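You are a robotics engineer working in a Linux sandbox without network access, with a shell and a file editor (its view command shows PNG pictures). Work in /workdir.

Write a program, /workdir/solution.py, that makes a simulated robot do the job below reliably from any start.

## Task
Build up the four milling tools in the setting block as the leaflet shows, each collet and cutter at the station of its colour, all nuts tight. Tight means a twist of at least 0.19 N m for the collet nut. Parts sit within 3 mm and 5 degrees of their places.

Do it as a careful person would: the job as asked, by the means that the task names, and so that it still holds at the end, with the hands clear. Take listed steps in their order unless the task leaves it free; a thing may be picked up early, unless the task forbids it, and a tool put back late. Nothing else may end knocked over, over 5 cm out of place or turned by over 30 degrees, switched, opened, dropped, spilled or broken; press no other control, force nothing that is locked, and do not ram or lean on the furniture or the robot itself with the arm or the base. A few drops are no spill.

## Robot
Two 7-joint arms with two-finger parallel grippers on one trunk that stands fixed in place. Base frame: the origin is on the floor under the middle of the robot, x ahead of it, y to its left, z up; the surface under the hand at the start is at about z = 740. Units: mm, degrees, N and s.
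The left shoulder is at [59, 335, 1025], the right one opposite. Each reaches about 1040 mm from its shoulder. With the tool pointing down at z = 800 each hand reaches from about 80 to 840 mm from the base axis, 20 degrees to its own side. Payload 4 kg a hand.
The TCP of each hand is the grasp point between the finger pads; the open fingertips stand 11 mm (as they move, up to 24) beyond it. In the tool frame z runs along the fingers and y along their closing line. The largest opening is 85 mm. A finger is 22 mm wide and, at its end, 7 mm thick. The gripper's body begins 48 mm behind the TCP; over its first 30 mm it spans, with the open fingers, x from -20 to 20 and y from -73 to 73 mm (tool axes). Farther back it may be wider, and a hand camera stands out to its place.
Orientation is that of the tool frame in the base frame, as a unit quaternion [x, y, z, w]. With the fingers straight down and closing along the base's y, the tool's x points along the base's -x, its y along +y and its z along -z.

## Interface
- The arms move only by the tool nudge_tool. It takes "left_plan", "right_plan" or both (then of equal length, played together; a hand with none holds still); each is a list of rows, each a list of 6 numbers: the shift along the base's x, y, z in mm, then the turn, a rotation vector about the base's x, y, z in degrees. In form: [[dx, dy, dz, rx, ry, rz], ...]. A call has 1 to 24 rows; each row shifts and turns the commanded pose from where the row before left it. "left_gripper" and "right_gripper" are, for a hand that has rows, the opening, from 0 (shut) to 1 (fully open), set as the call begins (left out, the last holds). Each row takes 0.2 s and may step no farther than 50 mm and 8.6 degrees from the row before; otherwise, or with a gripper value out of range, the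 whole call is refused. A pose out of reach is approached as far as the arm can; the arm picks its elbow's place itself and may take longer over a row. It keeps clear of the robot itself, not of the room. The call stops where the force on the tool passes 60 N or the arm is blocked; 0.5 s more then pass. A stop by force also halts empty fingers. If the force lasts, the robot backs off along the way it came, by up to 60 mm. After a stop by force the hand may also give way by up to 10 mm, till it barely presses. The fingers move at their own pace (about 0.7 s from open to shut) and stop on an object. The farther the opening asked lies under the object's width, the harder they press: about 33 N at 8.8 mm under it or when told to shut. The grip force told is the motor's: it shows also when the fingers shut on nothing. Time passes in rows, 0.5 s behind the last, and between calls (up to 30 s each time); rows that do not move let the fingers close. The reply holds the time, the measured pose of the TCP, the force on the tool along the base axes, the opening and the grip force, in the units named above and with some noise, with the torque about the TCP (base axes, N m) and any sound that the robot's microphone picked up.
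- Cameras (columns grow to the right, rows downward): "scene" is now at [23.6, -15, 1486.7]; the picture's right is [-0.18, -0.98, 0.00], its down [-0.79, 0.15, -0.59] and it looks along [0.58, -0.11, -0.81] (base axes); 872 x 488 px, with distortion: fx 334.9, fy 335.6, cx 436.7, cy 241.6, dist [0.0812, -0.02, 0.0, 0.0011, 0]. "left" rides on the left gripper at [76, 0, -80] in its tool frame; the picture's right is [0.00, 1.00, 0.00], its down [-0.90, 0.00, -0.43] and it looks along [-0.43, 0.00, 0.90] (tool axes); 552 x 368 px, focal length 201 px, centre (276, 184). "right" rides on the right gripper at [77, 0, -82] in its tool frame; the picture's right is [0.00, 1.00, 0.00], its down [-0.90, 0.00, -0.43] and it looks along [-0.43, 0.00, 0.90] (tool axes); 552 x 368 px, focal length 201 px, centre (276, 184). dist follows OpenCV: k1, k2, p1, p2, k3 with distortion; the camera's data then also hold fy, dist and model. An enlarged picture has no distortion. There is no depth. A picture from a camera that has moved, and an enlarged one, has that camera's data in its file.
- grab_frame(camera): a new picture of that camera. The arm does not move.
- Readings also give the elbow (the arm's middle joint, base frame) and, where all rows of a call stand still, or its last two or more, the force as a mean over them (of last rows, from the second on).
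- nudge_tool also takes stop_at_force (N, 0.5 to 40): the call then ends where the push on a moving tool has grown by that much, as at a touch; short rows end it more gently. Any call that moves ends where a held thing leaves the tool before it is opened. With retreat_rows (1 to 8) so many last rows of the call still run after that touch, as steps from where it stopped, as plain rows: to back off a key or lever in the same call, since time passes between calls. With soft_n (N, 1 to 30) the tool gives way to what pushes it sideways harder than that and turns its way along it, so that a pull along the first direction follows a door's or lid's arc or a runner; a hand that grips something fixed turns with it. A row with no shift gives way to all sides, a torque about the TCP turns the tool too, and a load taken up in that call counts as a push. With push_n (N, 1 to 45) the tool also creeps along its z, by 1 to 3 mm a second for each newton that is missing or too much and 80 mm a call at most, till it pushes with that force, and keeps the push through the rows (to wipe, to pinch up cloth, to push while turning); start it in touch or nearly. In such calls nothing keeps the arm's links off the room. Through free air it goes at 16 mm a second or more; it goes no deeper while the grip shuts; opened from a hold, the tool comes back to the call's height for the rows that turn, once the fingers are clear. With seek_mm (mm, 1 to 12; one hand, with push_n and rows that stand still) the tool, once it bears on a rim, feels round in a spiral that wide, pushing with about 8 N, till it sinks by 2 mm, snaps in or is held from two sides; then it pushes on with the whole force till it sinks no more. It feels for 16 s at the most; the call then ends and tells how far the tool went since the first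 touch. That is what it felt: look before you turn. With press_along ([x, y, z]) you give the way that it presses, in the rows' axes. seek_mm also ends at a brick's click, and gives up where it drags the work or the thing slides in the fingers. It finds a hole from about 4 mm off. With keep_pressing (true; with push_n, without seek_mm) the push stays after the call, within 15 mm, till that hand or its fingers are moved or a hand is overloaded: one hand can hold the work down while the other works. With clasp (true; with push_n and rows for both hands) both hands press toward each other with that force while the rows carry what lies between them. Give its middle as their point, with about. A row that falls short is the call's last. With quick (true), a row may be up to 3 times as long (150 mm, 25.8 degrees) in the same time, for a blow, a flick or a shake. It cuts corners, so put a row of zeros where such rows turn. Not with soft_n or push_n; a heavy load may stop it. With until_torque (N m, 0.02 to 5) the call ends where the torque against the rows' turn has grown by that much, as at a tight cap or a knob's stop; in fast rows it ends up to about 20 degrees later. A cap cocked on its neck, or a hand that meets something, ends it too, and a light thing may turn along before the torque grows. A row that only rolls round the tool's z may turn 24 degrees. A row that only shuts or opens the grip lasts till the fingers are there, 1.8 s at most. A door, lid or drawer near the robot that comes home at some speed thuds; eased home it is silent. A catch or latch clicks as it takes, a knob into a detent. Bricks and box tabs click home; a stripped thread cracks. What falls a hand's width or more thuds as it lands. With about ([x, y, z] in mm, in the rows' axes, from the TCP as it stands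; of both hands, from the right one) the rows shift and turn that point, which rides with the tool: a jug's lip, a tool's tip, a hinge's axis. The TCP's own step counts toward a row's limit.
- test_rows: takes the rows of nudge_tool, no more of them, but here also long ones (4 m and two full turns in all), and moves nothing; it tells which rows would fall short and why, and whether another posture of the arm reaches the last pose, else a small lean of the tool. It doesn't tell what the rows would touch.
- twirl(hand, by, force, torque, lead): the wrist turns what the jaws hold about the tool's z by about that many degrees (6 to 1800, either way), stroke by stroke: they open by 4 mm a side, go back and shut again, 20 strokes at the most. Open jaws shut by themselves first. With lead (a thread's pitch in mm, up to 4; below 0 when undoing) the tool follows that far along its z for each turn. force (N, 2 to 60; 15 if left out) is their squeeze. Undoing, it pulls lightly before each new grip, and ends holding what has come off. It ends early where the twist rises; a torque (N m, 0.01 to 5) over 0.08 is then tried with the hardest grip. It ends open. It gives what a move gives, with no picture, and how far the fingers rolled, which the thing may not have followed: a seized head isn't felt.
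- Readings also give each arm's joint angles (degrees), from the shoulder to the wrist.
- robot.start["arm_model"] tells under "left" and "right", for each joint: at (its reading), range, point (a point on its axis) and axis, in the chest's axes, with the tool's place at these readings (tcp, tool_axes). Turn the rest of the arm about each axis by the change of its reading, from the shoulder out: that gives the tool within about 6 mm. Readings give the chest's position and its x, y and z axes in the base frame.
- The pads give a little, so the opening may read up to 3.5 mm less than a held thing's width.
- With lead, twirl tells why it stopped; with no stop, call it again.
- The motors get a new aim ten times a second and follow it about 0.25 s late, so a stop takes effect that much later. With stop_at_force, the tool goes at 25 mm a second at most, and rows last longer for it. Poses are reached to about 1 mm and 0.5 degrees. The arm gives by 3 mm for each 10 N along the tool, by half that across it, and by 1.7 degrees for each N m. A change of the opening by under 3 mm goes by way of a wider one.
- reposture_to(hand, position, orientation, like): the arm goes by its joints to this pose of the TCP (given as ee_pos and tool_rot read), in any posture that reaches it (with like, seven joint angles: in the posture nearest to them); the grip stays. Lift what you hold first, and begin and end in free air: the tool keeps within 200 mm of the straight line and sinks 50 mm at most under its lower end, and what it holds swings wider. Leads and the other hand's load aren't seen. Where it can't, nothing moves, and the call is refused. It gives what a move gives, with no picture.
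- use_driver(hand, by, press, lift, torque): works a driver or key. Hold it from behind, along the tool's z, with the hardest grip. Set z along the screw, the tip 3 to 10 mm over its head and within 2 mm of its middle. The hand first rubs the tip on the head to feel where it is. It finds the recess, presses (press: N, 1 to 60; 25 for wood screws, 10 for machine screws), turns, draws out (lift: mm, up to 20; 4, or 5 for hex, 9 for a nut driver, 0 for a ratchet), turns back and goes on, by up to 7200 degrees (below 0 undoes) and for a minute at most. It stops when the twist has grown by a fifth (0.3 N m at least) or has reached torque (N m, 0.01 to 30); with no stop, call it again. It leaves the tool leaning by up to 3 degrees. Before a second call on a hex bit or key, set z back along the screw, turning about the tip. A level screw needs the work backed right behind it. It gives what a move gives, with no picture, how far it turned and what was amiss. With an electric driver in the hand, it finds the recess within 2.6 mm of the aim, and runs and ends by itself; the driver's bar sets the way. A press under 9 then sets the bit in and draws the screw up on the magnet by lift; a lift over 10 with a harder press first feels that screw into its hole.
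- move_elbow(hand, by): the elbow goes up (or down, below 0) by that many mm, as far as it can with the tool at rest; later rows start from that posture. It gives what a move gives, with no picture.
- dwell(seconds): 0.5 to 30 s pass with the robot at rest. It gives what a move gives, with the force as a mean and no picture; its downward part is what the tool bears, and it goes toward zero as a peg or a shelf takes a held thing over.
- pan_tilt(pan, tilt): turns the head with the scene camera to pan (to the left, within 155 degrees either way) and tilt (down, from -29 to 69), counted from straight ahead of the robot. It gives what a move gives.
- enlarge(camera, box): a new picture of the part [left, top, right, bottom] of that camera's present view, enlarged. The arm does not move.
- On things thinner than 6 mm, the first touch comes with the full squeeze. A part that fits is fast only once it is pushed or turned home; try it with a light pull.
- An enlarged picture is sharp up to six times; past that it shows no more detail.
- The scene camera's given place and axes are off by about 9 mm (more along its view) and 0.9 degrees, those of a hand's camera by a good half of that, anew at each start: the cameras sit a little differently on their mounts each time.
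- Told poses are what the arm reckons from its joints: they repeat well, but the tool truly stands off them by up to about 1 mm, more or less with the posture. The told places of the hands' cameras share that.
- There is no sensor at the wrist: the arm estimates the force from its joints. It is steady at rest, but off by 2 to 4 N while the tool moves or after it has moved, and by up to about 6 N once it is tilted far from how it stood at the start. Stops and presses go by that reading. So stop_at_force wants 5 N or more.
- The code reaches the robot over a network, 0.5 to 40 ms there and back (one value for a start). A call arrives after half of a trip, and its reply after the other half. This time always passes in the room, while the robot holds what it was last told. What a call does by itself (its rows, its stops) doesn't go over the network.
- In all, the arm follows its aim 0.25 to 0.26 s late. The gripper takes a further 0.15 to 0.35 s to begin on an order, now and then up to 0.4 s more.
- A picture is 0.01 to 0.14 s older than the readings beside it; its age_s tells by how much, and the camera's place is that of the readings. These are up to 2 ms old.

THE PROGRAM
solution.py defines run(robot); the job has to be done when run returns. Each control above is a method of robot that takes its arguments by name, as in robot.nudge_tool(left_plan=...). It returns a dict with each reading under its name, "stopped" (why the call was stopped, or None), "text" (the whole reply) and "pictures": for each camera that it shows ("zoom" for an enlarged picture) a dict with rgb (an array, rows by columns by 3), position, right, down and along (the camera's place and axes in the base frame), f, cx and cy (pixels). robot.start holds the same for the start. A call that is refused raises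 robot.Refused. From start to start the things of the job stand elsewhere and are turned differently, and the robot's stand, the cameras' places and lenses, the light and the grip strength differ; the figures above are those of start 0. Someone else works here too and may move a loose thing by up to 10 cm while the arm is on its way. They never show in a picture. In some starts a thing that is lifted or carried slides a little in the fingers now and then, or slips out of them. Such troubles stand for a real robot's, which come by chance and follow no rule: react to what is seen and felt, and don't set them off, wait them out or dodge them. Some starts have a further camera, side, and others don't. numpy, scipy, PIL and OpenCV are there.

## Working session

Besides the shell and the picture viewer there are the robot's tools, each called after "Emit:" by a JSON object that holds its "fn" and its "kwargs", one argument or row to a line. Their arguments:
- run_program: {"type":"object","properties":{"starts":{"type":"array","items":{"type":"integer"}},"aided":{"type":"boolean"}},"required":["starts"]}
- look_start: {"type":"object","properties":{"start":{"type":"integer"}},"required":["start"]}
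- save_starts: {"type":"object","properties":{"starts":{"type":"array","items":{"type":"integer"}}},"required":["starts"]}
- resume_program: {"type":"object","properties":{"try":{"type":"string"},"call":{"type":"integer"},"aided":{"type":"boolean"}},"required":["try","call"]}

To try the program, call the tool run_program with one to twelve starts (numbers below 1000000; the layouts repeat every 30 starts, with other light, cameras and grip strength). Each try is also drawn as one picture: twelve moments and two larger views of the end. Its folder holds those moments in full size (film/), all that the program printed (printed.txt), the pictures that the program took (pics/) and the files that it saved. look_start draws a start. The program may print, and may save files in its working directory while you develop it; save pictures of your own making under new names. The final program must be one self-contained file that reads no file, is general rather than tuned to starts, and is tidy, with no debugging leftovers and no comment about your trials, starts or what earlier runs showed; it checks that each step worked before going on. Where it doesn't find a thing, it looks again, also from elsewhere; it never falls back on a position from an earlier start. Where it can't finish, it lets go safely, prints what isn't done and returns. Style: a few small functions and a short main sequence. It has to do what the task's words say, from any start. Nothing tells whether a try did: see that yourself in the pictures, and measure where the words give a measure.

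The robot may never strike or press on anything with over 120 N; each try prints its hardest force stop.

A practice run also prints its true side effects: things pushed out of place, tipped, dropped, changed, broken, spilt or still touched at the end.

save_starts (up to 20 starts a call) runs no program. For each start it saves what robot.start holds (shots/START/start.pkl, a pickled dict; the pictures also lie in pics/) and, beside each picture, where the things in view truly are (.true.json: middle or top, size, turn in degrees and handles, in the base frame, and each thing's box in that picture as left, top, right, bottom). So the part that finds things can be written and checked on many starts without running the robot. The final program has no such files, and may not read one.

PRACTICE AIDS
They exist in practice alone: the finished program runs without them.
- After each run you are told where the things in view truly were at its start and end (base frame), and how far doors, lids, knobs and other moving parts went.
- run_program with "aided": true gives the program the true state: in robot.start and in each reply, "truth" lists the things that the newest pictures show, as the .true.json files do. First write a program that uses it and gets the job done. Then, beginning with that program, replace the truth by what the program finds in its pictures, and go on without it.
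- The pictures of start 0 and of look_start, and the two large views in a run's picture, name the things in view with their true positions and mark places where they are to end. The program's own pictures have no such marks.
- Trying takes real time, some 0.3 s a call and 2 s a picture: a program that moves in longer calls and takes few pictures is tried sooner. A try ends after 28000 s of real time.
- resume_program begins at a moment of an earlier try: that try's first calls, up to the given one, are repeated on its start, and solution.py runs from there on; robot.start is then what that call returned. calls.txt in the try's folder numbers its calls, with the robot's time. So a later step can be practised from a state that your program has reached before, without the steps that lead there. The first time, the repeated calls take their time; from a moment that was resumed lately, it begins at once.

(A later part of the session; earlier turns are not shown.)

```bash
cd /workdir && cat p2_find.py p3_arm.py
```

```text
# ---------------------------------------------------------------- finding things

def bench_spots(step, z):
    return grid(np.arange(*AREA[0], step), np.arange(*AREA[1], step), [z])


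def as_map(values, step=CELL):
    return values.reshape(len(np.arange(*AREA[0], step)), -1)


def find_block(views):
    """The block, found by its row of four coloured labels; or None."""
    spots = bench_spots(CELL, BENCH + BLOCK.height + BLOCK.label[2])
    coloured = np.any([view.sample(np.dstack([view.masks()[colour] for colour in SIZES]), spots) for view in views], 0)
    shares = [ndimage.uniform_filter(as_map(1.0 * seen), (20 // CELL, 60 // CELL)) for seen in coloured.T]
    best, block = 2.0, None
    for yaw in span(45, 1.5):
        score = sum(ndimage.shift(share, -(turn_z(yaw) @ station)[:2] / CELL, order=1)
                    for share, station in zip(shares, BLOCK.stations.values()))
        if score.max() > best:
            best = score.max()
            block = Thing("block", "steel", BLOCK, spots[score.argmax()] - turn_z(yaw) @ BLOCK.label, turn_z(yaw))
    if block:
        views = sorted(views, key=lambda view: -len(block.edges(view)) * view.scale(block.place))[:4]
        for reach in (9, 3):
            [block], quality = measure([block], views, (reach, reach, 0), [3, 3, 0, 0, 0, 1], twist=reach / 2)
        return block if quality > 0.15 else None


def patches(view, part):
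    """The pixels at and around patches of the part's colour that are not too large for it."""
    mask = view.masks()[part.colour].astype(np.uint8)
    if part.colour in HUES:
        _, labels, sizes, _ = cv2.connectedComponentsWithStats(mask)
        limit = (1.5 * part.shape.width + 15) * view.f / (view.eye[2] - BENCH - 40)
        mask = mask * (sizes[:, 2:4].max(1) < limit)[labels]
    return 2 * np.argwhere(cv2.dilate(mask, np.ones((13, 13)))[::2, ::2])[:, ::-1]


def evidence(view, part, others, blur):
    return match([(view, part.edges(view, others))], blur) * np.sqrt(part.painted(view, others))


def guesses(view, part, pixels, block):
    """Scored guesses at where the view shows the part at these pixels, turned as it is and at its height."""
    mark = part.shape.paint[0][1] * part.axes[:, 2]
    spots = view.on_level(pixels, part.place[2] + mark[2])
    spots = spots[np.unique(spots // 2 @ [1000, 1, 0], return_index=True)[1]]
    cells = spots // 40 @ [1000, 1, 0]
    for cell in np.unique(cells):
        feet = spots[cells == cell] - mark
        edge = replace(part, place=feet.mean(0)).edges(view)
        scores = view.agreement(edge, feet - feet.mean(0), 1.2).sum(1) / (20 + len(edge))
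        guess = replace(part, place=feet[scores.argmax()])
        if scores.max() > 0.1 and (abs(block.local(guess.middle)[:2]) > (62, 165)).any():
            yield evidence(view, guess, [block], 1.2), guess


def sightings(view, rests, block):
    """The best guesses in the view, each fitted and scored. rests holds the part in each way that it may be resting."""
    tried, pixels = [], patches(view, rests[0])
    for score, guess in sorted((hit for rest in rests for hit in guesses(view, rest, pixels, block)), key=lambda hit: -hit[0]):
        if score > 0.06 and len(tried) < 5 and all(apart(guess.middle, other) > 8 for other in tried):
            tried.append(guess.middle)
            swing = 6 * guess.lies
            [guess], _ = measure([guess], [view], (2, 2, 0), [2, 2, 0.5, swing / 2, swing / 2, 3 + swing], [block],
                                 twist=90 * (guess.kind == "holder"))
            yield evidence(view, guess, [block], 0.6), guess, view.eye


def search(views, wanted, block):
    """Where the views show the wanted parts, the surest first. A second viewpoint that agrees makes a find surer."""
    hits = sorted((hit for view in views for rests in wanted for hit in sightings(view, rests, block)), key=lambda hit: -hit[0])
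    found = []
    for score, part, eye in hits:
        if all(apart(part.middle, other.middle) > 20 for _, other in found if other.like(part)):
            second = [more for more, other, elsewhere in hits
                      if other.like(part) and np.linalg.norm(part.middle - other.middle) < 7 and apart(eye, elsewhere) > 50]
            found.append((score + max(second, default=0) / 2, part))
    return sorted(found, key=lambda hit: -hit[0])


def resting(part, fallen):
    """The part at the height at which it would stand, or else lie."""
    shape = part.shape
    if not fallen:
        racked = part.kind == "cutter"
        return [replace(part, place=(BENCH + 4 * racked) * UP, axes=np.eye(3), sunk=25 if racked else -np.inf)]
    slope, height = (6.5, 9.6) if part.kind == "collet" else (0, min(shape.flat + 2, max(shape.profile)[0]))
    rests = [replace(part, place=(BENCH + height) * UP, axes=turn_z(yaw) @ turn([0, 90 - slope, 0]), sunk=-np.inf)
             for yaw in range(0, 360, 15)]
    if part.kind == "nut":
        rests.append(replace(part, place=(BENCH + shape.height) * UP, axes=turn([180, 0, 0])))
    return rests


def clutter_map(views):
    """For each cell of the bench, how high something may stand on it: no view shows bare bench through it."""
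    hidden, heights, bare = True, 0.0, [view.masks()["bench"] for view in views]
    for z in range(0, 260, 10):
        spots = bench_spots(CELL, BENCH + z)
        hidden &= ~np.any([view.sample(mask, spots) for view, mask in zip(views, bare)], 0)
        heights = heights + 10 * as_map(hidden)
    taken = ndimage.binary_opening(heights > 0, np.ones((3, 3)))
    return BENCH + taken * np.clip(heights, 25, 25 + 2.5 * CELL * np.maximum(ndimage.distance_transform_edt(taken) - 2, 0))


# ---------------------------------------------------------------- the arms
# A pose is [x, y, z, yaw, tilt]. The closing line stays level; the fingers point down, swung by tilt
# toward the heading yaw, which is also the camera's side.

STILL = [[0.0] * 6]
THREAD, TIGHT = 1.5, 0.35       # the nuts' pitch, and the twist (N m) that they are given
HOME_JOINTS = [-14, 30, -40, 80, 20, 70, 0]


def tool_axes(yaw, tilt):
    angles = np.stack([yaw, np.negative(tilt)], -1)
    return Rotation.from_euler("ZY", angles, degrees=True).as_matrix() * [1, -1, -1]


def raised(pose, by):
    return pose + [0, 0, by, 0, 0]


def lean(axis, yaw):
    """The tilt at which a hand with this yaw would point straight down the axis."""
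    yaw = np.radians(yaw)
    return np.degrees(np.arctan2(-axis[0] * np.cos(yaw) - axis[1] * np.sin(yaw), axis[2]))


class Arm:
    def __init__(self, robot, name):
        self.robot, self.name, self.side = robot, name, 1 if name == "left" else -1
        self.shoulder = np.array([59.0, 335 * self.side, 1025])
        self.home = np.array([400.0, 520 * self.side, 1000, 0, 15])
        self.reading = robot.start
        self.mount, self.bench_colour = np.zeros(6), np.ones(3)
        self.load = None        # the part in the fingers, in the tool frame
        self.lens = View(robot.start["pictures"][name], self.mount, self.bench_colour)
        self.lens.eye, self.lens.axes = (self.lens.eye - self.place) @ self.axes, self.axes.T @ self.lens.axes

    def read(self, what):
        return np.array(self.reading[f"{self.name}_{what}"], float)

    @property
    def place(self):
        return self.read("ee_pos")

    @property
    def axes(self):
        return Rotation.from_quat(self.read("tool_rot")).as_matrix()

    @property
    def width(self):
        return float(self.read("grip_width"))

    @property
    def pose(self):
        roughly = heading(self.place - self.shoulder) - self.side * (self.read("joint angles")[6] + 20)
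        yaw = roughly + wrap(heading(self.axes[:, 1]) + 90 - roughly)
        return np.r_[self.place, yaw, lean(-self.axes[:, 2], yaw)]

    def strain(self, poses):
        """How awkward these poses are for the arm; about 10 at its limits."""
        way = tool_axes(poses[:, 3], poses[:, 4])[:, :, 2]
        wrist = poses[:, :3] - 310 * way - self.shoulder
        reach = np.linalg.norm(wrist, axis=1)
        inward = -(way * wrist)[:, :2].sum(1) / apart(wrist, 0)
        roll = poses[:, 3] - heading(wrist) + 20 * self.side
        return ((np.maximum(reach - 660, 0) / 30) ** 3 + (np.maximum(330 - reach, 0) / 30) ** 3
                + (np.maximum(inward, 0) / 0.2) ** 3 + (roll / 200) ** 2 + (roll / 125) ** 8)

    # -- moving

    def nudge(self, rows, opening=None, **options):
        if opening is not None:
            options[self.name + "_gripper"] = float(np.clip(opening / 85, 0, 1))
        for first in range(0, len(rows), 24):
            options[self.name + "_plan"] = np.array(rows[first:first + 24], float).tolist()
            self.reading = self.robot.nudge_tool(**options)
            if self.reading["stopped"]:
                break
        if self.load and self.width < self.load.shape.width - 4:
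            lost, self.load = self.load, None
            raise Trouble(f"the {lost.kind} slipped out of the fingers")
        return self.reading["stopped"]

    def rows_to(self, poses, step=42.0, swing=7.0):
        rows, place, axes, start = [], self.place, self.axes, self.pose
        for end in poses:
            count = int(max(np.linalg.norm((end - start)[:3]) / step, np.linalg.norm((end - start)[3:]) / swing)) + 1
            for pose in np.linspace(start, end, count + 1)[1:]:
                rows.append(np.r_[pose[:3] - place, rotvec(tool_axes(*pose[3:]) @ axes.T)])
                place, axes = pose[:3], tool_axes(*pose[3:])
            rows, start = rows + STILL, end
        return rows

    def reaches(self, poses):
        rows = np.array(self.rows_to(poses, 400, 60))
        verdict = self.robot.test_rows(**{self.name + "_plan": rows[rows.any(1)].tolist()})
        return f"{self.name} hand would fall short" not in verdict

    def move(self, *poses, opening=None):
        stopped = self.nudge(self.rows_to(poses), opening)
        if stopped or np.linalg.norm(self.place - poses[-1][:3]) > 12:
            raise Trouble(f"the {self.name} arm did not get to its place ({stopped})")

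    def settle(self, target, within, point=np.zeros(3)):
        """Corrects the small misses of the arm, until this point of the tool frame is over the target."""
        for _ in range(4):
            miss = target - self.place - self.axes @ point
            if apart(miss, 0) < within and abs(miss[2]) < 1.5:
                break
            self.nudge([np.r_[0.7 * miss, 0, 0, 0]])

    def lower(self, by, step=4.0, force=9):
        """Goes down gently; tells whether something was touched on the way."""
        count = int(max(by, 0) / step) + 1
        return bool(self.nudge([[0, 0, -by / count, 0, 0, 0]] * count, stop_at_force=force))

    def grip(self, opening):
        self.nudge(STILL, opening)

    def let_go(self):
        self.load = None
        self.grip(self.width + 12)

    def screw(self):
        """Turns what is between the fingers clockwise until it is tight. Tells why it stopped."""
        for _ in range(4):
            self.reading = self.robot.twirl(hand=self.name, by=1800, lead=THREAD, torque=TIGHT)
            if self.reading["stopped"]:
                break
        return self.reading["stopped"] or ""

    def unwind(self, pose):
        """Goes to the pose by the joints, in the arm's usual posture."""
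        orientation = Rotation.from_matrix(tool_axes(*pose[3:])).as_quat().tolist()
        self.reading = self.robot.reposture_to(hand=self.name, position=pose[:3].tolist(), orientation=orientation,
                                               like=HOME_JOINTS)

    # -- the part in the fingers

    def take_on(self, part, centred=False):
        self.load = replace(part, place=(part.place - self.place) @ self.axes, axes=self.axes.T @ part.axes, sunk=-np.inf)
        if centred:
            self.load.place[1] -= self.load.held_spot[1]

    @property
    def held(self):
        return replace(self.load, place=self.place + self.axes @ self.load.place, axes=self.axes @ self.load.axes)

    def pose_for(self, goal, yaw):
        """The pose, near this yaw, that brings the held part to the goal."""
        axis = self.load.axes[:, 2]
        tilt = wrap(np.degrees(np.arctan2(axis[0], -axis[2])) + lean(goal.axes[:, 2], yaw))
        if goal.keyed:
            yaw += wrap(heading(goal.axes[:, 0]) - heading(tool_axes(yaw, tilt) @ self.load.axes[:, 0]), 180)
        return np.r_[goal.place - tool_axes(yaw, tilt) @ self.load.place, yaw, tilt]

    # -- looking

    def picture(self, box, masked=True):
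        picture = self.robot.enlarge(camera=self.name, box=[int(side) for side in box])["pictures"]["zoom"]
        fingers = [corners @ self.axes.T + self.place for corners in finger_boxes(self.width)]
        return View(picture, self.mount, self.bench_colour, fingers if masked else ())

    def close_up(self, points, margin, masked=True):
        """An enlarged view of these points and so many mm around them."""
        local = (points - self.place) @ self.axes
        at, size = self.lens.pixel(local), np.array(self.lens.rgb.shape[1::-1])
        zoom = ((np.ptp(at, axis=0) + 2 * margin * self.lens.scale(local)) / size).max()
        half = size * np.clip(zoom, 1 / 6, 1) / 2
        middle = np.clip((at.min(0) + at.max(0)) / 2, half, size - half)
        return self.picture([*(middle - half), *(middle + half)], masked)

    def sees_end_on(self, part):
        """Whether the part is a cutter that points at the camera, so that it hides its own band."""
        return part.kind == "cutter" and apart(part.local(self.place + self.axes @ self.lens.eye), 0) < 32

    def look_at(self, things, margin=10):
        edge = np.vstack([moved(ring(r, z), thing.place, thing.axes) for thing in things for r, z in thing.shape.profile])
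        return self.close_up(edge[:, :3], margin)

    def scan(self):
        """A wide view, and enlarged views of its part that the fingers leave free."""
        size = np.tile(self.lens.rgb.shape[1::-1], 2)
        wide = self.picture(size * [0, 0, 1, 1])
        spots = grid(span(220, 8) + 540, span(500, 8) - 130, [BENCH])
        wide.bench_colour = self.bench_colour = np.float32(np.median(wide.sample(wide.rgb, spots[wide.shows(spots)]), axis=0))
        return wide, [self.picture(size * [u, v, u + 0.42, v + 0.42]) for u in (0.12, 0.46) for v in (0.02, 0.24)]

    def calibrate(self):
        """Finds how the camera sits on its mount, from the pads of the open fingers."""
        for x in (550, 620, 480):
            self.move(np.array([x, 300 * self.side, 1000, 0, 25]), opening=85)
            pads = moved(pad_edges(), self.place, self.axes)[:, :3]
            views = [self.close_up(pad, 9, masked=False) for pad in np.split(pads, 2)]
            mount, quality = mount_error(views, self.place, self.axes)
            if quality > 0.15:
                self.mount = mount
                self.lens.eye, self.lens.axes = self.lens.eye + self.lens.axes @ mount[:3], self.lens.axes @ turn(mount[3:])
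                return
        raise Trouble(f"the {self.name} camera does not show its fingers")
```

```bash
cd /workdir && cat p4_job.py
```

```text
# ---------------------------------------------------------------- keeping clear of things

def hand_points(width):
    """Points on the underside of the hand and its camera, in the tool frame."""
    body = [grid((-20, 20), span(73, 24), [-48]), grid((-45, 0, 45), span(60, 30), (-90, -150)),
            grid((55, 78, 100), span(22, 22), (-68, -115))]
    return np.vstack(finger_boxes(width) + body + [grid([0], (-width / 2 - 7, width / 2 + 7), [fingertip(width)])])


class Relief:
    """How high things stand on the bench."""

    def __init__(self, clutter, block, parts):
        spots = bench_spots(CELL, 0)
        heights, local = clutter.ravel().copy(), abs(block.local(spots))
        heights[(local[:, 0] < 64) & (local[:, 1] < 174)] = BENCH + 9
        heights[(local[:, 0] < 36) & (local[:, 1] < 154)] = block.place[2] + 10
        for part in parts:
            for z in np.linspace(0, part.shape.height, 7):
                radius, point = part.shape.radius(z), part.point(z)
                near = apart(spots, point) < radius + 1
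                heights[near] = np.maximum(heights[near], point[2] + (radius if part.lies else 0))
        self.near, self.wide = (ndimage.maximum_filter(as_map(heights), size) for size in (3, 9))

    @staticmethod
    def at(heights, points):
        cells = np.clip(np.rint((points[..., :2] - AREA[:, 0]) / CELL), 0, np.subtract(heights.shape, 1))
        return heights[tuple(np.moveaxis(cells.astype(int), -1, 0))]

    def overlaps(self, poses, points):
        """How deep these tool points reach into things at each pose: as they are, and with room to spare."""
        points = poses[:, None, :3] + points @ tool_axes(poses[:, 3], poses[:, 4]).transpose(0, 2, 1)
        return [(self.at(heights, points) - points[..., 2]).max(1) for heights in (self.near, self.wide)]

    def crowding(self, poses, points):
        near, wide = self.overlaps(poses, points)
        return np.clip(near, 0, 60) / 2 + np.clip(wide, 0, 30) / 15

    def free_spots(self):
        """Places with room all round to set a part down, which both hands reach."""
        room = CELL * ndimage.distance_transform_edt(self.near < BENCH + 1).ravel()
        spots = bench_spots(CELL, BENCH)
        return [spots[(np.minimum(room, 75) - apart(spots, wanted) / 8).argmax()] for wanted in ([450, -50, 0], [450, -350, 0])]


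def grip_yaws(thing):
    return wrap(heading(thing.axes[:, 2]), 180) + span(180, 180) if thing.lies else span(200, 10)


def grip_poses(thing, yaw, tilt, depth):
    way = tool_axes(yaw, tilt)[:, :, 2]
    return np.c_[thing.held_spot + (depth - fingertip(thing.shape.width))[:, None] * way, yaw, tilt]


def grip_depth(room, tilt):
    """How far the fingertips may go past the held spot, with this much room under it."""
    tilt = np.radians(np.minimum(abs(tilt), 60))
    return np.minimum((room - 11 * np.sin(tilt)) / np.cos(tilt), 14)


def clearance(part, tilt):
    """How far over its grip pose the hand is clear of the part."""
    top = max(part.place[2], part.point(part.shape.height)[2]) + part.lies * part.shape.width / 2
    return top - part.held_spot[2] + 28 + abs(tilt) / 8


def ways(arm, part, goal, relief):
    """The cheapest ways for this arm to bring the part to the goal: cost, pick pose and put pose."""
    yaw, tilt, put_yaw = grid(grip_yaws(part), span(56, 8), grip_yaws(goal)).T
    slant = wrap(tilt - lean(part.axes[:, 2], yaw))
    put_tilt = wrap(slant + lean(goal.axes[:, 2], put_yaw))
    flats = tool_axes(put_yaw, put_tilt) @ tool_axes(yaw, tilt).transpose(0, 2, 1) @ part.axes[:, 0]
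    miss = wrap(heading(goal.axes[:, 0]) - heading(flats), 180) * goal.keyed
    shape = part.shape
    depth = np.minimum.reduce([grip_depth(shape.hold - shape.floor + 100 * (abs(slant) > 60), slant),
                               grip_depth(part.held_spot[2] - BENCH - 2.5, tilt),
                               grip_depth(goal.held_spot[2] - BENCH - 2.5, put_tilt)])
    picks, puts = grip_poses(part, yaw, tilt, depth), grip_poses(goal, put_yaw + miss, put_tilt, depth)
    cost = (tilt / 40) ** 2 + (put_tilt / 25) ** 2 + abs(put_yaw - yaw) / 400 + np.maximum(4 - depth, 0) / 2
    cost += arm.strain(raised(picks, 70)) + arm.strain(raised(puts, 70))
    usable = np.flatnonzero((abs(miss) <= 5) & (abs(put_tilt) < 58) & (cost < 40))
    if not len(usable):
        return []
    hand = hand_points(shape.width + OPENING)
    cost = cost[usable] + relief.crowding(picks[usable], hand) + relief.crowding(puts[usable], hand)
    return [(cost[i], picks[usable[i]], puts[usable[i]]) for i in np.argsort(cost)[:60:4]]


# ---------------------------------------------------------------- the job

OPENING = 14                                                          # the fingers open this much wider than a part
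SEAT = {"holder": -26.0, "collet": 31.0, "cutter": 23.0, "nut": 51.0}     # a seated part's foot, over the block's top
MOUTH = {"holder": 0.0, "collet": 55.0, "cutter": 68.0, "nut": 86.0}      # where its foot is when it begins to enter
SURE = {"holder": 0.5, "collet": 0.5, "cutter": 0.45, "nut": 0.62}       # the score from which a find counts
TRAVEL = 5.0                                                          # a nut goes down this far on its thread
VIEWPOINTS = {"left": [(380, 230, 15), (550, 230, 15), (700, 200, 15)],      # x, y and tilt
              "right": [(380, -520, 15), (520, -570, 50), (550, -520, 15), (700, -500, 15), (680, -170, 15),
                        (520, -340, 50), (530, -150, 15), (380, -150, 15)]}


class Job:
    def __init__(self, robot):
        self.robot = robot
        self.arms = [Arm(robot, name) for name in ("left", "right")]
        self.block = self.clutter = None
        self.loose = ([Thing("holder", "steel", HOLDER) for _ in SIZES] + [Thing("nut", "black", NUT) for _ in SIZES]
                      + [Thing("collet", colour, collet(size)) for colour, size in SIZES.items()]
                      + [Thing("cutter", colour, cutter(size)) for colour, size in SIZES.items()])
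        self.stacks = {colour: [] for colour in SIZES}
        self.refuted = []       # parts as they were thought to be where a close look did not show them

    def known(self, but=None):
        parts = self.loose + sum(self.stacks.values(), [])
        return [part for part in parts if part.place is not None and part is not but]

    def relief(self, but=None):
        return Relief(self.clutter, self.block, self.known(but))

    # -- getting about

    def route(self, arm, start, end, part=None):
        """Poses from start to end: up, across on the robot's side of the far things, and down."""
        corners = np.array([start, start, end, end])
        if apart(start, end) > 120:
            corners[1:3, 0] = np.minimum(corners[1:3, 0], self.block.place[0] + 30)
        points = hand_points(arm.width)
        if arm.load:
            load = arm.load
            points = np.vstack([points] + [moved(ring(r, z), load.place, load.axes)[::4, :3] for r, z in load.shape.profile])
        path = np.vstack([np.linspace(a, b, 40) for a, b in zip(corners, corners[1:])]) * [1, 1, 0, 1, 1]
        corners[:, 2] = max(self.relief(part).overlaps(path, points)[1].max() + 15, min(start[2], end[2]))
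        corners[:2, 2], corners[2:, 2] = max(corners[0, 2], start[2]), max(corners[0, 2], end[2])
        poses = [start]
        for pose in (*corners, end):
            if np.abs(pose - poses[-1]).max() > 1:
                poses.append(pose)
        return poses[1:] or [end]

    def make_room(self, arm):
        """Parks every arm but this one."""
        for other in self.arms:
            if other is not arm and apart(other.pose, other.home) > 20:
                other.move(*self.route(other, other.pose, other.home))

    def go(self, arm, pose, opening=None, part=None):
        self.make_room(arm)
        arm.move(*self.route(arm, arm.pose, pose, part), opening=opening)

    # -- finding

    def survey(self, shift=0):
        """Wide and enlarged views of the whole bench."""
        wides, tiles = [], []
        for arm in self.arms:
            if self.clutter is not None:
                self.go(arm, arm.home)
            for x, y, tilt in VIEWPOINTS[arm.name]:
                arm.move(np.array([x - abs(shift) / 2, y + shift, 1020 - 1.3 * tilt, 0, tilt]), opening=85)
                wide, close = arm.scan()
                wides, tiles = wides + [wide], tiles + close
            arm.move(arm.home)
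        return wides, tiles

    def identify_missing(self, views):
        """Gives the parts without a place the best finds that no other part has: standing, or else fallen."""
        for fallen in (False, True):
            missing = {(part.kind, part.colour): part for part in self.loose if part.place is None}
            for score, find in search(views, [resting(part, fallen) for part in missing.values()], self.block):
                score -= 0.25 * sum(other.like(find) and apart(other.middle, find.middle) < 10 for other in self.refuted)
                part = next((part for part in self.loose if part.like(find) and part.place is None), None)
                if part and score > SURE[find.kind] and all(apart(find.middle, other.middle) > 20 for other in self.known()):
                    part.place, part.axes, part.sunk = find.place, find.axes, find.sunk

    def prepare(self):
        for arm in self.arms:
            arm.unwind(np.array([450, 330 * arm.side, 1040, 0, 25]))
            arm.calibrate()
        for shift in (0, 70, -70):
            wides, tiles = self.survey(shift)
            self.block = find_block(tiles)
            if self.block:
                break
        else:
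            raise Trouble("the setting block was not found")
        self.identify_missing(tiles)
        self.clutter = clutter_map(wides)
        for part in self.known():
            away = as_map(apart(bench_spots(CELL, 0), part.middle))
            if part.kind != "cutter":
                self.clutter[away < part.shape.width / 2 + 7] = BENCH
            if part.colour in SIZES:
                self.clutter[away < 45] = np.minimum(self.clutter[away < 45], BENCH + 25)

    def find_again(self, part, near):
        """Looks for a lost part: around where it was, then over the whole bench."""
        part.place = None
        if near is not None:
            arm = min(self.arms, key=lambda arm: apart(arm.shoulder, near) + 60 * arm.side)
            tiles = []
            for offset in (-130, 0):
                self.go(arm, np.array([np.clip(near[0] - 50 + offset, 330 - offset / -2, 700 + offset), near[1], 980, 0, 15]), 85)
                tiles += arm.scan()[1]
            self.identify_missing(tiles)
        for shift in (70, -70):
            if part.place is None:
                self.identify_missing(self.survey(shift)[1])
        if part.place is None:
            raise Trouble(f"the {part.kind} was not found")

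    # -- taking and putting

    def seat(self, part, colour):
        stack = self.stacks[colour]
        place = stack[0].place if stack else self.block.place + self.block.axes @ BLOCK.stations[colour]
        place = np.r_[place[:2], self.block.place[2] + SEAT[part.kind]]
        return replace(part, place=place, axes=self.block.axes @ turn_z(90), sunk=-np.inf, keyed=part.kind == "holder")

    def plan(self, part, seat):
        """An arm, its pick and put poses, and the goal: the seat, or a place on the way to it."""
        relief = self.relief(part)
        goals = [(6 * (part.lies and part.kind != "cutter"), seat)]
        for spot in relief.free_spots():
            if part.kind != "cutter":
                goals.append((6 - 3 * part.lies, replace(part, place=spot, axes=np.eye(3))))
            if part.axes[2, 2] < 0.7:
                lying = resting(part, True)[12]
                goals.append((16, replace(lying, place=lying.place * UP + spot * [1, 1, 0] + [lying.shape.height / 2, 0, 0])))
        options = [(extra + cost, arm, pick, put, goal) for extra, goal in goals for arm in self.arms
                   for cost, pick, put in ways(arm, part, goal, relief)]
        for _, arm, pick, put, goal in sorted(options, key=lambda option: option[0])[:40]:
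            self.make_room(arm)
            if arm.reaches([raised(pick, 60), pick, raised(pick, 60), raised(put, 60), put]):
                return arm, pick, put, goal
        raise Trouble(f"the {part.kind} is out of reach")

    def look(self, arm, part):
        """A close view of the part under the hand. Where that would show it end-on, the hand steps back first."""
        if arm.sees_end_on(part):
            self.go(arm, arm.pose - np.r_[turn_z(arm.pose[3]) @ [110, 0, 0], 0, 0])
        return arm.look_at([part], 14)

    def sight(self, arm, part):
        """Measures the part from over it. Tells how far its held spot and its heading were off, or None."""
        view, frame = self.look(arm, part), turn_z(arm.pose[3])
        errors = [3, 3, 0.3, 0, 5 * part.lies, 5]
        others = [self.block] + [other for other in self.known(part) if apart(other.place, part.place) < 90]
        [seen], quality = measure([part], [view], (9, 9, 4.5 * (part.kind == "collet")), errors, others,
                                  24 * (part.kind == "holder"), frame)
        if quality < 0.25 or seen.painted(view, others) < 0.3:
            return None
        turned = wrap(heading(seen.axes[:, 2]) - heading(part.axes[:, 2])) * part.lies
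        off = np.r_[seen.held_spot - part.held_spot, turned, 0]
        part.place, part.axes = seen.place, seen.axes
        return off

    def approach(self, arm, part, pick):
        """Brings the open fingers down around the part."""
        above = clearance(part, pick[4])
        self.go(arm, raised(pick, above), part.shape.width + OPENING)
        for _ in range(3):
            off = self.sight(arm, part)
            if off is None:
                self.refuted.append(replace(part))
                raise Lost(f"the {part.kind} is not where it was")
            pick = pick + off
            self.go(arm, raised(pick, above))
            if np.abs(off).max() < 5:
                break
        if arm.lower(arm.place[2] - pick[2]) and arm.place[2] > pick[2] + 3:
            for side in (1, -1):
                tip = arm.place + arm.axes @ [0, side * (arm.width / 2 + 4), fingertip(arm.width)]
                near = as_map(apart(bench_spots(CELL, 0), tip) < 5)
                self.clutter[near] = np.maximum(self.clutter[near], tip[2])
            arm.move(raised(pick, above))
            raise Trouble(f"the fingers met something beside the {part.kind}")
        arm.settle(pick[:3], 0.9)
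        return pick

    def take(self, arm, part, pick):
        pick = self.approach(arm, part, pick)
        arm.grip(0)
        if not -3.8 < arm.width - part.shape.width < 1.5:
            arm.grip(part.shape.width + OPENING)
            arm.move(raised(pick, clearance(part, pick[4])))
            raise Lost(f"the fingers missed the {part.kind}")
        arm.take_on(part, centred=True)

    def check_load(self, arm):
        """Measures how the part sits in the fingers."""
        if arm.sees_end_on(arm.held):
            return
        view = arm.look_at([arm.held], 12)
        [held], quality = measure([arm.held], [view], (0 if arm.load.kind == "cutter" else 6, 0, 9), [1, 0.3, 1, 0.3, 1.5, 4], (),
                                  8 * (arm.load.kind == "holder"), turn_z(arm.pose[3]))
        if quality < 0.2:
            raise Trouble(f"the {held.kind} has shifted in the fingers")
        arm.take_on(held)

    def set_down(self, arm, part, goal, yaw):
        self.go(arm, raised(arm.pose_for(goal, yaw), 12), part=part)
        arm.lower(24, step=2)
        part.place, part.axes = arm.held.place * [1, 1, 0] + goal.place * UP, goal.axes if goal.lies else upright(arm.held.axes)
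        self.release(arm, part)

    def release(self, arm, part):
        arm.let_go()
        arm.move(raised(arm.pose, clearance(part, arm.pose[4])))

    def check_station(self, arm, part, colour):
        """Measures the station past the held part: the block, or what stands in it."""
        stack = self.stacks[colour]
        view = arm.look_at(stack[-2:], 8) if stack else arm.look_at([self.seat(part, colour)], 45)
        seen, quality = measure(stack or [self.block], [view], (4.5, 4.5, 0), [2, 2, 0.3, 0, 0, 0.5 * (not stack)], [arm.held])
        if quality < 0.2:
            raise Trouble(f"the {colour} station does not look as it should")
        for thing, fitted in zip(stack or [self.block], seen):
            thing.place, thing.axes = np.r_[fitted.place[:2], thing.place[2]], fitted.axes

    def insert(self, arm, part, colour, yaw):
        """Brings the held part over the station, measures both, and lowers it into its seat."""
        seat = self.seat(part, colour)
        mouth = MOUTH[part.kind] - SEAT[part.kind]
        over = mouth + 12 + 22 * (part.kind == "nut")
        self.go(arm, raised(arm.pose_for(seat, yaw), over), part=part)
        for attempt in range(3):
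            self.check_load(arm)
            self.check_station(arm, part, colour)
            aim = self.seat(part, colour)
            pose = arm.pose_for(aim, yaw)
            for height in (over - 6, mouth + 3)[part.kind != "nut":]:
                arm.move(raised(pose, height))
                arm.settle(aim.place + height * UP, 0.5, arm.load.place)
            gap = self.sink(arm, aim, mouth)
            if gap < min(mouth - 10, 12):
                part.place, part.axes, part.sunk = aim.place, aim.axes, -np.inf
                self.release(arm, part)
                return gap
            arm.move(raised(arm.pose, over - (arm.held.place - aim.place)[2]))
        raise Trouble(f"the {part.kind} does not go into the {colour} station")

    def sink(self, arm, seat, mouth):
        """Lowers the held part, feeling for the way in where it catches. Tells how far over its seat it ends."""
        def gap():
            return (arm.held.place - seat.place)[2]

        arm.lower(gap() + 1, step=3)
        if gap() > mouth - 6 and seat.kind != "nut":
            arm.nudge(STILL * 2, push_n=10, seek_mm=4, press_along=[0, 0, -1])
            arm.lower(gap() + 1, step=3)
        start = gap()
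        for swing in [4, -4, -4, 4, 4, 4, 4, -4, -4, -4, -4, -4, -4] if seat.keyed and 3 < start < 14 else ():
            arm.nudge([[0, 0, 0, 0, 0, swing / 5]] * 5, push_n=8, press_along=[0, 0, -1],
                      about=(arm.held.place - arm.place).tolist())
            if gap() < start - 4:
                break
        return gap()

    def seated(self, arm, part, colour, gap):
        """Looks whether the released part sits in its seat. A cutter's height is felt better than it is seen."""
        view, others = self.look(arm, part), [self.block, *self.stacks[colour]]
        [seen], quality = measure([part], [view], (0.5, 0.5, 12), [0.4, 0.4, 4, 0.5, 0.5, 2], others, 20 * (part.kind == "holder"))
        if quality < 0.25:
            raise Lost(f"the {part.kind} is not in its station")
        gap = min(seen.place[2] - part.place[2], gap if part.kind == "cutter" else np.inf)
        part.place, part.axes = seen.place, upright(seen.axes)
        return gap < 2.5

    def transfer(self, part, colour):
        """One move of the part toward its seat. Tells whether it is seated now."""
        seat = self.seat(part, colour)
        arm, pick, put, goal = self.plan(part, seat)
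        self.take(arm, part, pick)
        try:
            if goal is not seat:
                arm.move(raised(arm.pose, 25))
                self.check_load(arm)
                return self.set_down(arm, part, goal, put[3])
            gap = self.insert(arm, part, colour, put[3])
        except Trouble as trouble:
            if arm.load:
                self.set_down(arm, part, replace(part), pick[3])
                raise
            if apart(arm.place, put) > 20:
                part.place = arm.place * [1, 1, 0] + BENCH * UP
                raise Lost(str(trouble))
            part.place, part.axes, part.sunk, gap = seat.place, seat.axes, -np.inf, np.inf
            arm.move(raised(arm.pose, 10), opening=part.shape.width + OPENING)
        return self.seated(arm, part, colour, gap)

    def fit_part(self, kind, colour):
        """Gets a part of this kind into the station."""
        parts = [part for part in self.loose if part.kind == kind and part.colour in (colour, "steel", "black")]
        part = max(parts, key=lambda part: -np.inf if part.place is None else part.place[1])
        lost = part.place is None
        for _ in range(8):
            if lost:
                self.find_again(part, part.place)
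            try:
                lost = False
                if self.transfer(part, colour):
                    self.loose.remove(part)
                    part.place = self.seat(part, colour).place
                    return self.stacks[colour].append(part)
            except Trouble as trouble:
                print(f"{colour} station: {trouble}; trying again")
                lost = isinstance(trouble, Lost)
        raise Trouble(f"the {kind} could not be fitted")

    def tighten(self, colour):
        """Screws the station's nut down until its twist has risen, and looks whether it has gone down."""
        nut, relief = self.stacks[colour][-1], self.relief(self.stacks[colour][-1])
        tight = nut.place[2] - TRAVEL
        for _ in range(3):
            poses = grip_poses(nut, span(90, 30), np.zeros(7), np.full(7, NUT.hold - NUT.floor))
            arm, pose = min(((arm, pose) for arm in self.arms for pose in poses),
                            key=lambda way: way[0].strain(raised(way[1], 50)[None])[0] + apart(way[0].place, nut.place) / 1000)
            pose = self.approach(arm, nut, pose)
            reason = arm.screw()
            arm.move(raised(arm.pose, clearance(nut, 0) + 25))
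            [seen], quality = measure([nut], [arm.look_at([nut], 14)], (1.5, 1.5, 7.5), [1, 1, 4, 0, 0, 0], self.stacks[colour][:-1])
            nut.place = seen.place
            if "torque" in reason and quality > 0.25 and nut.place[2] < tight + 2:
                return
        raise Trouble("the nut did not screw down")


def run(robot):
    job, undone = Job(robot), {}
    try:
        job.prepare()
    except Trouble as trouble:
        return print(f"Nothing is built: {trouble}.")
    for kind in ("holder", "collet", "cutter", "nut"):
        for colour in SIZES:
            try:
                if colour not in undone:
                    job.fit_part(kind, colour)
                    if kind == "nut":
                        job.tighten(colour)
            except Trouble as trouble:
                undone[colour] = trouble
    job.make_room(None)
    for colour, trouble in undone.items():
        print(f"The {colour} tool is not finished: {trouble}.")
```

```bash
cd /workdir && cat dbg.py build.sh t6.py lg.sh rv.py; ls runs/011_start1
```

```text
# ======== DEV ONLY
import pickle as _pk, time as _tm, sys as _sys, traceback as _tb
np.set_printoptions(precision=1, suppress=True, linewidth=200)
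_L = open('log.txt', 'w'); _REC = []; _TRUTH = {}; _ALL = {}; _NOW = [0]; _N = [0]; _T0 = _tm.time()
def _log(*a): print(f'[{_N[0]} {_NOW[0]:.0f}]', *a, file=_L, flush=True)
_NAMES = {'twist drill':('cutter','red'),'end mill':('cutter','blue'),'ball mill':('cutter','green'),'reamer':('cutter','yellow'),'tool holder':('holder','steel'),'collet nut':('nut','black'),**{c+' collet':('collet',c) for c in SIZES}}
class _Proxy:
    def __init__(s, r): s._r = r; s.start = r.start; s.Refused = r.Refused
    def __getattr__(s, name):
        f = getattr(s._r, name)
        def call(**kw):
            _N[0] += 1
            try: o = f(**kw)
            except Exception as e: _log('  !!', name, repr(e)[:300]); raise
            _NOW[0] = o.get('t', _NOW[0])
            if o.get('truth'): _TRUTH['t'] = o['truth']; _ALL.update({(t['name'], tuple(t['centre'])): t for t in o['truth']})
            h = kw.get('hand') or ('left' if 'left_plan' in kw else 'right')
            if name in ('nudge_tool', 'twirl', 'reposture_to'):
                rows = np.array(kw.get(h+'_plan', [[0]*6]))
                ex = {k: (np.round(v, 2).tolist()) for k, v in kw.items() if k not in (h+'_plan', 'hand', 'like', 'orientation')}
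                txt = [l[:160] for l in o['text'].split('\n') if l and not l.startswith(('left_', 'right_', 't:', 'chest', 'head')) and 'joints allow' not in l and 'force on the tool changed' not in l]
                _log('  .', name[:5], h[0], len(rows), rows.sum(0)[:3], ex or '', '->', np.array(o[h+'_ee_pos']), 'F', np.array(o[h+'_ft_force']), 'w', o[h+'_grip_width'], 'STOP' if o['stopped'] else '', txt or '')
            if name == 'test_rows' and any('fall short' in k for k in o): _log('  . test', h[0], o['text'][:200].replace('\n', ' '))
            return o
        return call
_vi = View.__init__
def _vinit(s, picture, mount, bench_colour, fingers=()):
    _vi(s, picture, mount, bench_colour, fingers); s.args = (dict(picture), np.array(mount), np.array(bench_colour), fingers)
View.__init__ = _vinit
def _cmp(th):
    T = [t for t in _TRUTH.get('t', []) if _NAMES.get(t['name']) == (th.kind, th.colour)]
    if not T: return ''
    t = min(T, key=lambda t: np.linalg.norm(np.array(t['centre']) - th.middle))
    return f"err {th.middle - t['centre']} tilt {np.degrees(np.arccos(np.clip(th.axes[2,2],-1,1))):.1f}/{t.get('tilt')}" + (f" yaw {wrap(heading(th.axes[:,0]) - t['yaw'], 180):.1f}" if th.kind == 'holder' else '')
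def _plain(t): return dict(kind=t.kind, colour=t.colour, place=t.place, axes=t.axes, sunk=t.sunk)
_measure = measure
def measure(things, views, reach, errors, others=(), twist=0, frame=np.eye(3)):
    out, q = _measure(things, views, reach, errors, others, twist, frame)
    who = _sys._getframe(1).f_code.co_name
    if who not in ('sightings', 'find_block'):
        _log(' M', len(_REC), who, things[-1].kind, f'q {q:.2f} p {out[-1].painted(views[0], others) if things[0].kind != "block" else 0:.2f} moved', out[0].place - things[0].place, 'at', out[-1].place, _cmp(out[-1]))
        _REC.append(0); _dump(f'm{len(_REC)-1}', dict(who=who, things=[_plain(t) for t in things], out=[_plain(t) for t in out], q=q, views=[v.args for v in views], reach=reach, errors=errors, others=[_plain(t) for t in others], twist=twist, frame=frame, truth=_TRUTH.get('t')))
    return out, q
_search = search
def search(views, wanted, block):
    o = _search(views, wanted, block)
    for rests in wanted:
        n = 4 if rests[0].kind in ('holder', 'nut') else 1
        _log(' S', rests[0].kind, rests[0].colour, len(rests), ' '.join([f'{s:.2f}@{p.middle[0]:.0f},{p.middle[1]:.0f}' for s, p in o if p.like(rests[0])][:n+2]))
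    return o
def _wrap(cls, name, show):
    f = getattr(cls, name)
    def g(s, *a, **k):
        try: o = f(s, *a, **k)
        except Trouble as e: _log('X', name, e); raise
        show(s, a, o); return o
    setattr(cls, name, g)
def _dump(n, x): _pk.dump(x, open(n + '.pkl', 'wb'))
_wrap(Job, 'identify_missing', lambda s, a, o: _dump(f's{_N[0]}', [v.args for v in a[0]]))
_wrap(Job, 'prepare', lambda s, a, o: _log('BLOCK', s.block.place, heading(s.block.axes[:, 0])))
_wrap(Job, 'plan', lambda s, a, o: _log('PLAN', a[0].kind, a[0].colour, o[0].name, o[1], o[2], 'seat' if o[3] is a[1] else 'STAGE'))
_wrap(Job, 'sink', lambda s, a, o: _log(' gap', round(o, 1)))
_wrap(Job, 'transfer', lambda s, a, o: _log('DONE' if o else 'notyet', a[0].kind, a[1]))
_wrap(Job, 'tighten', lambda s, a, o: _log('TIGHT', a[0]))
_me = mount_error
def mount_error(*a):
    o = _me(*a); _log('MOUNT', np.round(o[0], 2).tolist(), round(o[1], 2)); return o
_run = run
def run(robot):
    try: _run(_Proxy(robot))
    except BaseException: _log(_tb.format_exc()); print('CRASH')
    _log('END real', round(_tm.time() - _T0), 'cpu', round(_tm.process_time()), 'MB', __import__('resource').getrusage(0).ru_maxrss // 1024)
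cat p1_vision.py p2_find.py p3_arm.py p4_job.py > solution.py
for x in "$@"; do cat $x.py >> solution.py; done
python3 -c "import ast,sys; ast.parse(open('solution.py').read())" && wc -l solution.py
exec(open('sv.py').read())
import resource
rss=lambda:resource.getrusage(resource.RUSAGE_SELF).ru_maxrss//1024
for s in map(int,sys.argv[1:]):
    w,t,T=survey_views('010',s); t0=time.time()
    b=find_block(t); print(s,b.place,heading(b.axes[:,0]),rss(),time.time()-t0)
    P=[Thing('holder','steel',HOLDER),Thing('nut','black',NUT)]+[Thing('collet',c,collet(d)) for c,d in SIZES.items()]+[Thing('cutter',c,cutter(d)) for c,d in SIZES.items()]
    o=search(t,[resting(p,False) for p in P],b); out=[]
    for p in P:
        tr=[x for x in T if NAMES.get(x['name'])==(p.kind,p.colour)]
        L=[(sc,min([apart(q.middle,np.array(x['centre'])) for x in tr],default=99)) for sc,q in o if q.like(p)]
        out.append(p.kind[:2]+p.colour[0]+' '+' '.join(f'{sc:.2f}' for sc,d in L if d<8)+f' ({max([sc for sc,d in L if d>=8],default=0):.2f})')
    print('  ',' | '.join(out)); c=clutter_map(w); print('  ',rss(),time.time()-t0)
# lg.sh start [pattern]  -> newest log of that start without the raw calls
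D=$(ls -d runs/*_start$1 | tail -1); grep -v '\]   \. ' $D/log.txt | cut -c1-${2:-200}
# review of recorded measures
import pickle, sys, glob
exec(open('dev.py').read())
def shape_of(d):
    k=d['kind']
    return BLOCK if k=='block' else HOLDER if k=='holder' else NUT if k=='nut' else (collet if k=='collet' else cutter)(SIZES[d['colour']])
def th(d): return Thing(d['kind'],d['colour'],shape_of(d),np.array(d['place']),np.array(d['axes']),d['sunk'])
def load(run):
    d=glob.glob(f'runs/{run}*')[0] if '_' not in run else 'runs/'+run.replace('_','_start')
    if os.path.exists(d+'/rec.pkl'): return pickle.load(open(d+'/rec.pkl','rb'))
    return dict(rec=[pickle.load(open(f'{d}/m{i}.pkl','rb')) for i in range(len(glob.glob(d+'/m*.pkl')))])
def truth_of(r,t):
    T=[x for x in (r['truth'] or []) if NAMES.get(x['name'])==(t.kind,t.colour)]
    if not T: return None
    return min(T,key=lambda x:np.linalg.norm(np.array(x['centre'])-t.middle))
def show(r,things=None,raw=False):
    v=View(*r['views'][0]); img=np.ascontiguousarray(np.clip(255*(v.rgb/255.)**0.7,0,255).astype(np.uint8))
    if raw: return img
    things=things or [th(d) for d in r['out']]; others=[th(d) for d in r['others']]
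    for t in things:
        for p in v.pixel(t.edges(v,[*others,*things])[:,:3]): cv2.circle(img,(int(round(p[0])),int(round(p[1]))),1,(255,0,255),-1)
    return img
def sheet(imgs,name,cols=3,w=520):
    imgs=[cv2.resize(i,(w,int(w*i.shape[0]/i.shape[1])),interpolation=cv2.INTER_AREA) for i in imgs]
    h=max(i.shape[0] for i in imgs); imgs=[np.pad(i,((0,h-i.shape[0]),(0,0),(0,0))) for i in imgs]
    while len(imgs)%cols: imgs.append(0*imgs[0])
    cv2.imwrite(name,np.vstack([np.hstack(imgs[i:i+cols]) for i in range(0,len(imgs),cols)])[...,::-1])
if __name__=='__main__':
    R=load(sys.argv[1])['rec']; imgs=[]
    for a in sys.argv[2:]:
        i=int(a.rstrip('r')); im=show(R[i],raw=a.endswith('r')); cv2.putText(im,a,(5,25),0,0.9,(255,255,0),2); imgs.append(im)
    sheet(imgs,'v/rv.png')
calls.txt
film
film.png
log.txt
pics
printed.txt
solution.py
tiles.pkl
truth.pkl
wides.pkl
```

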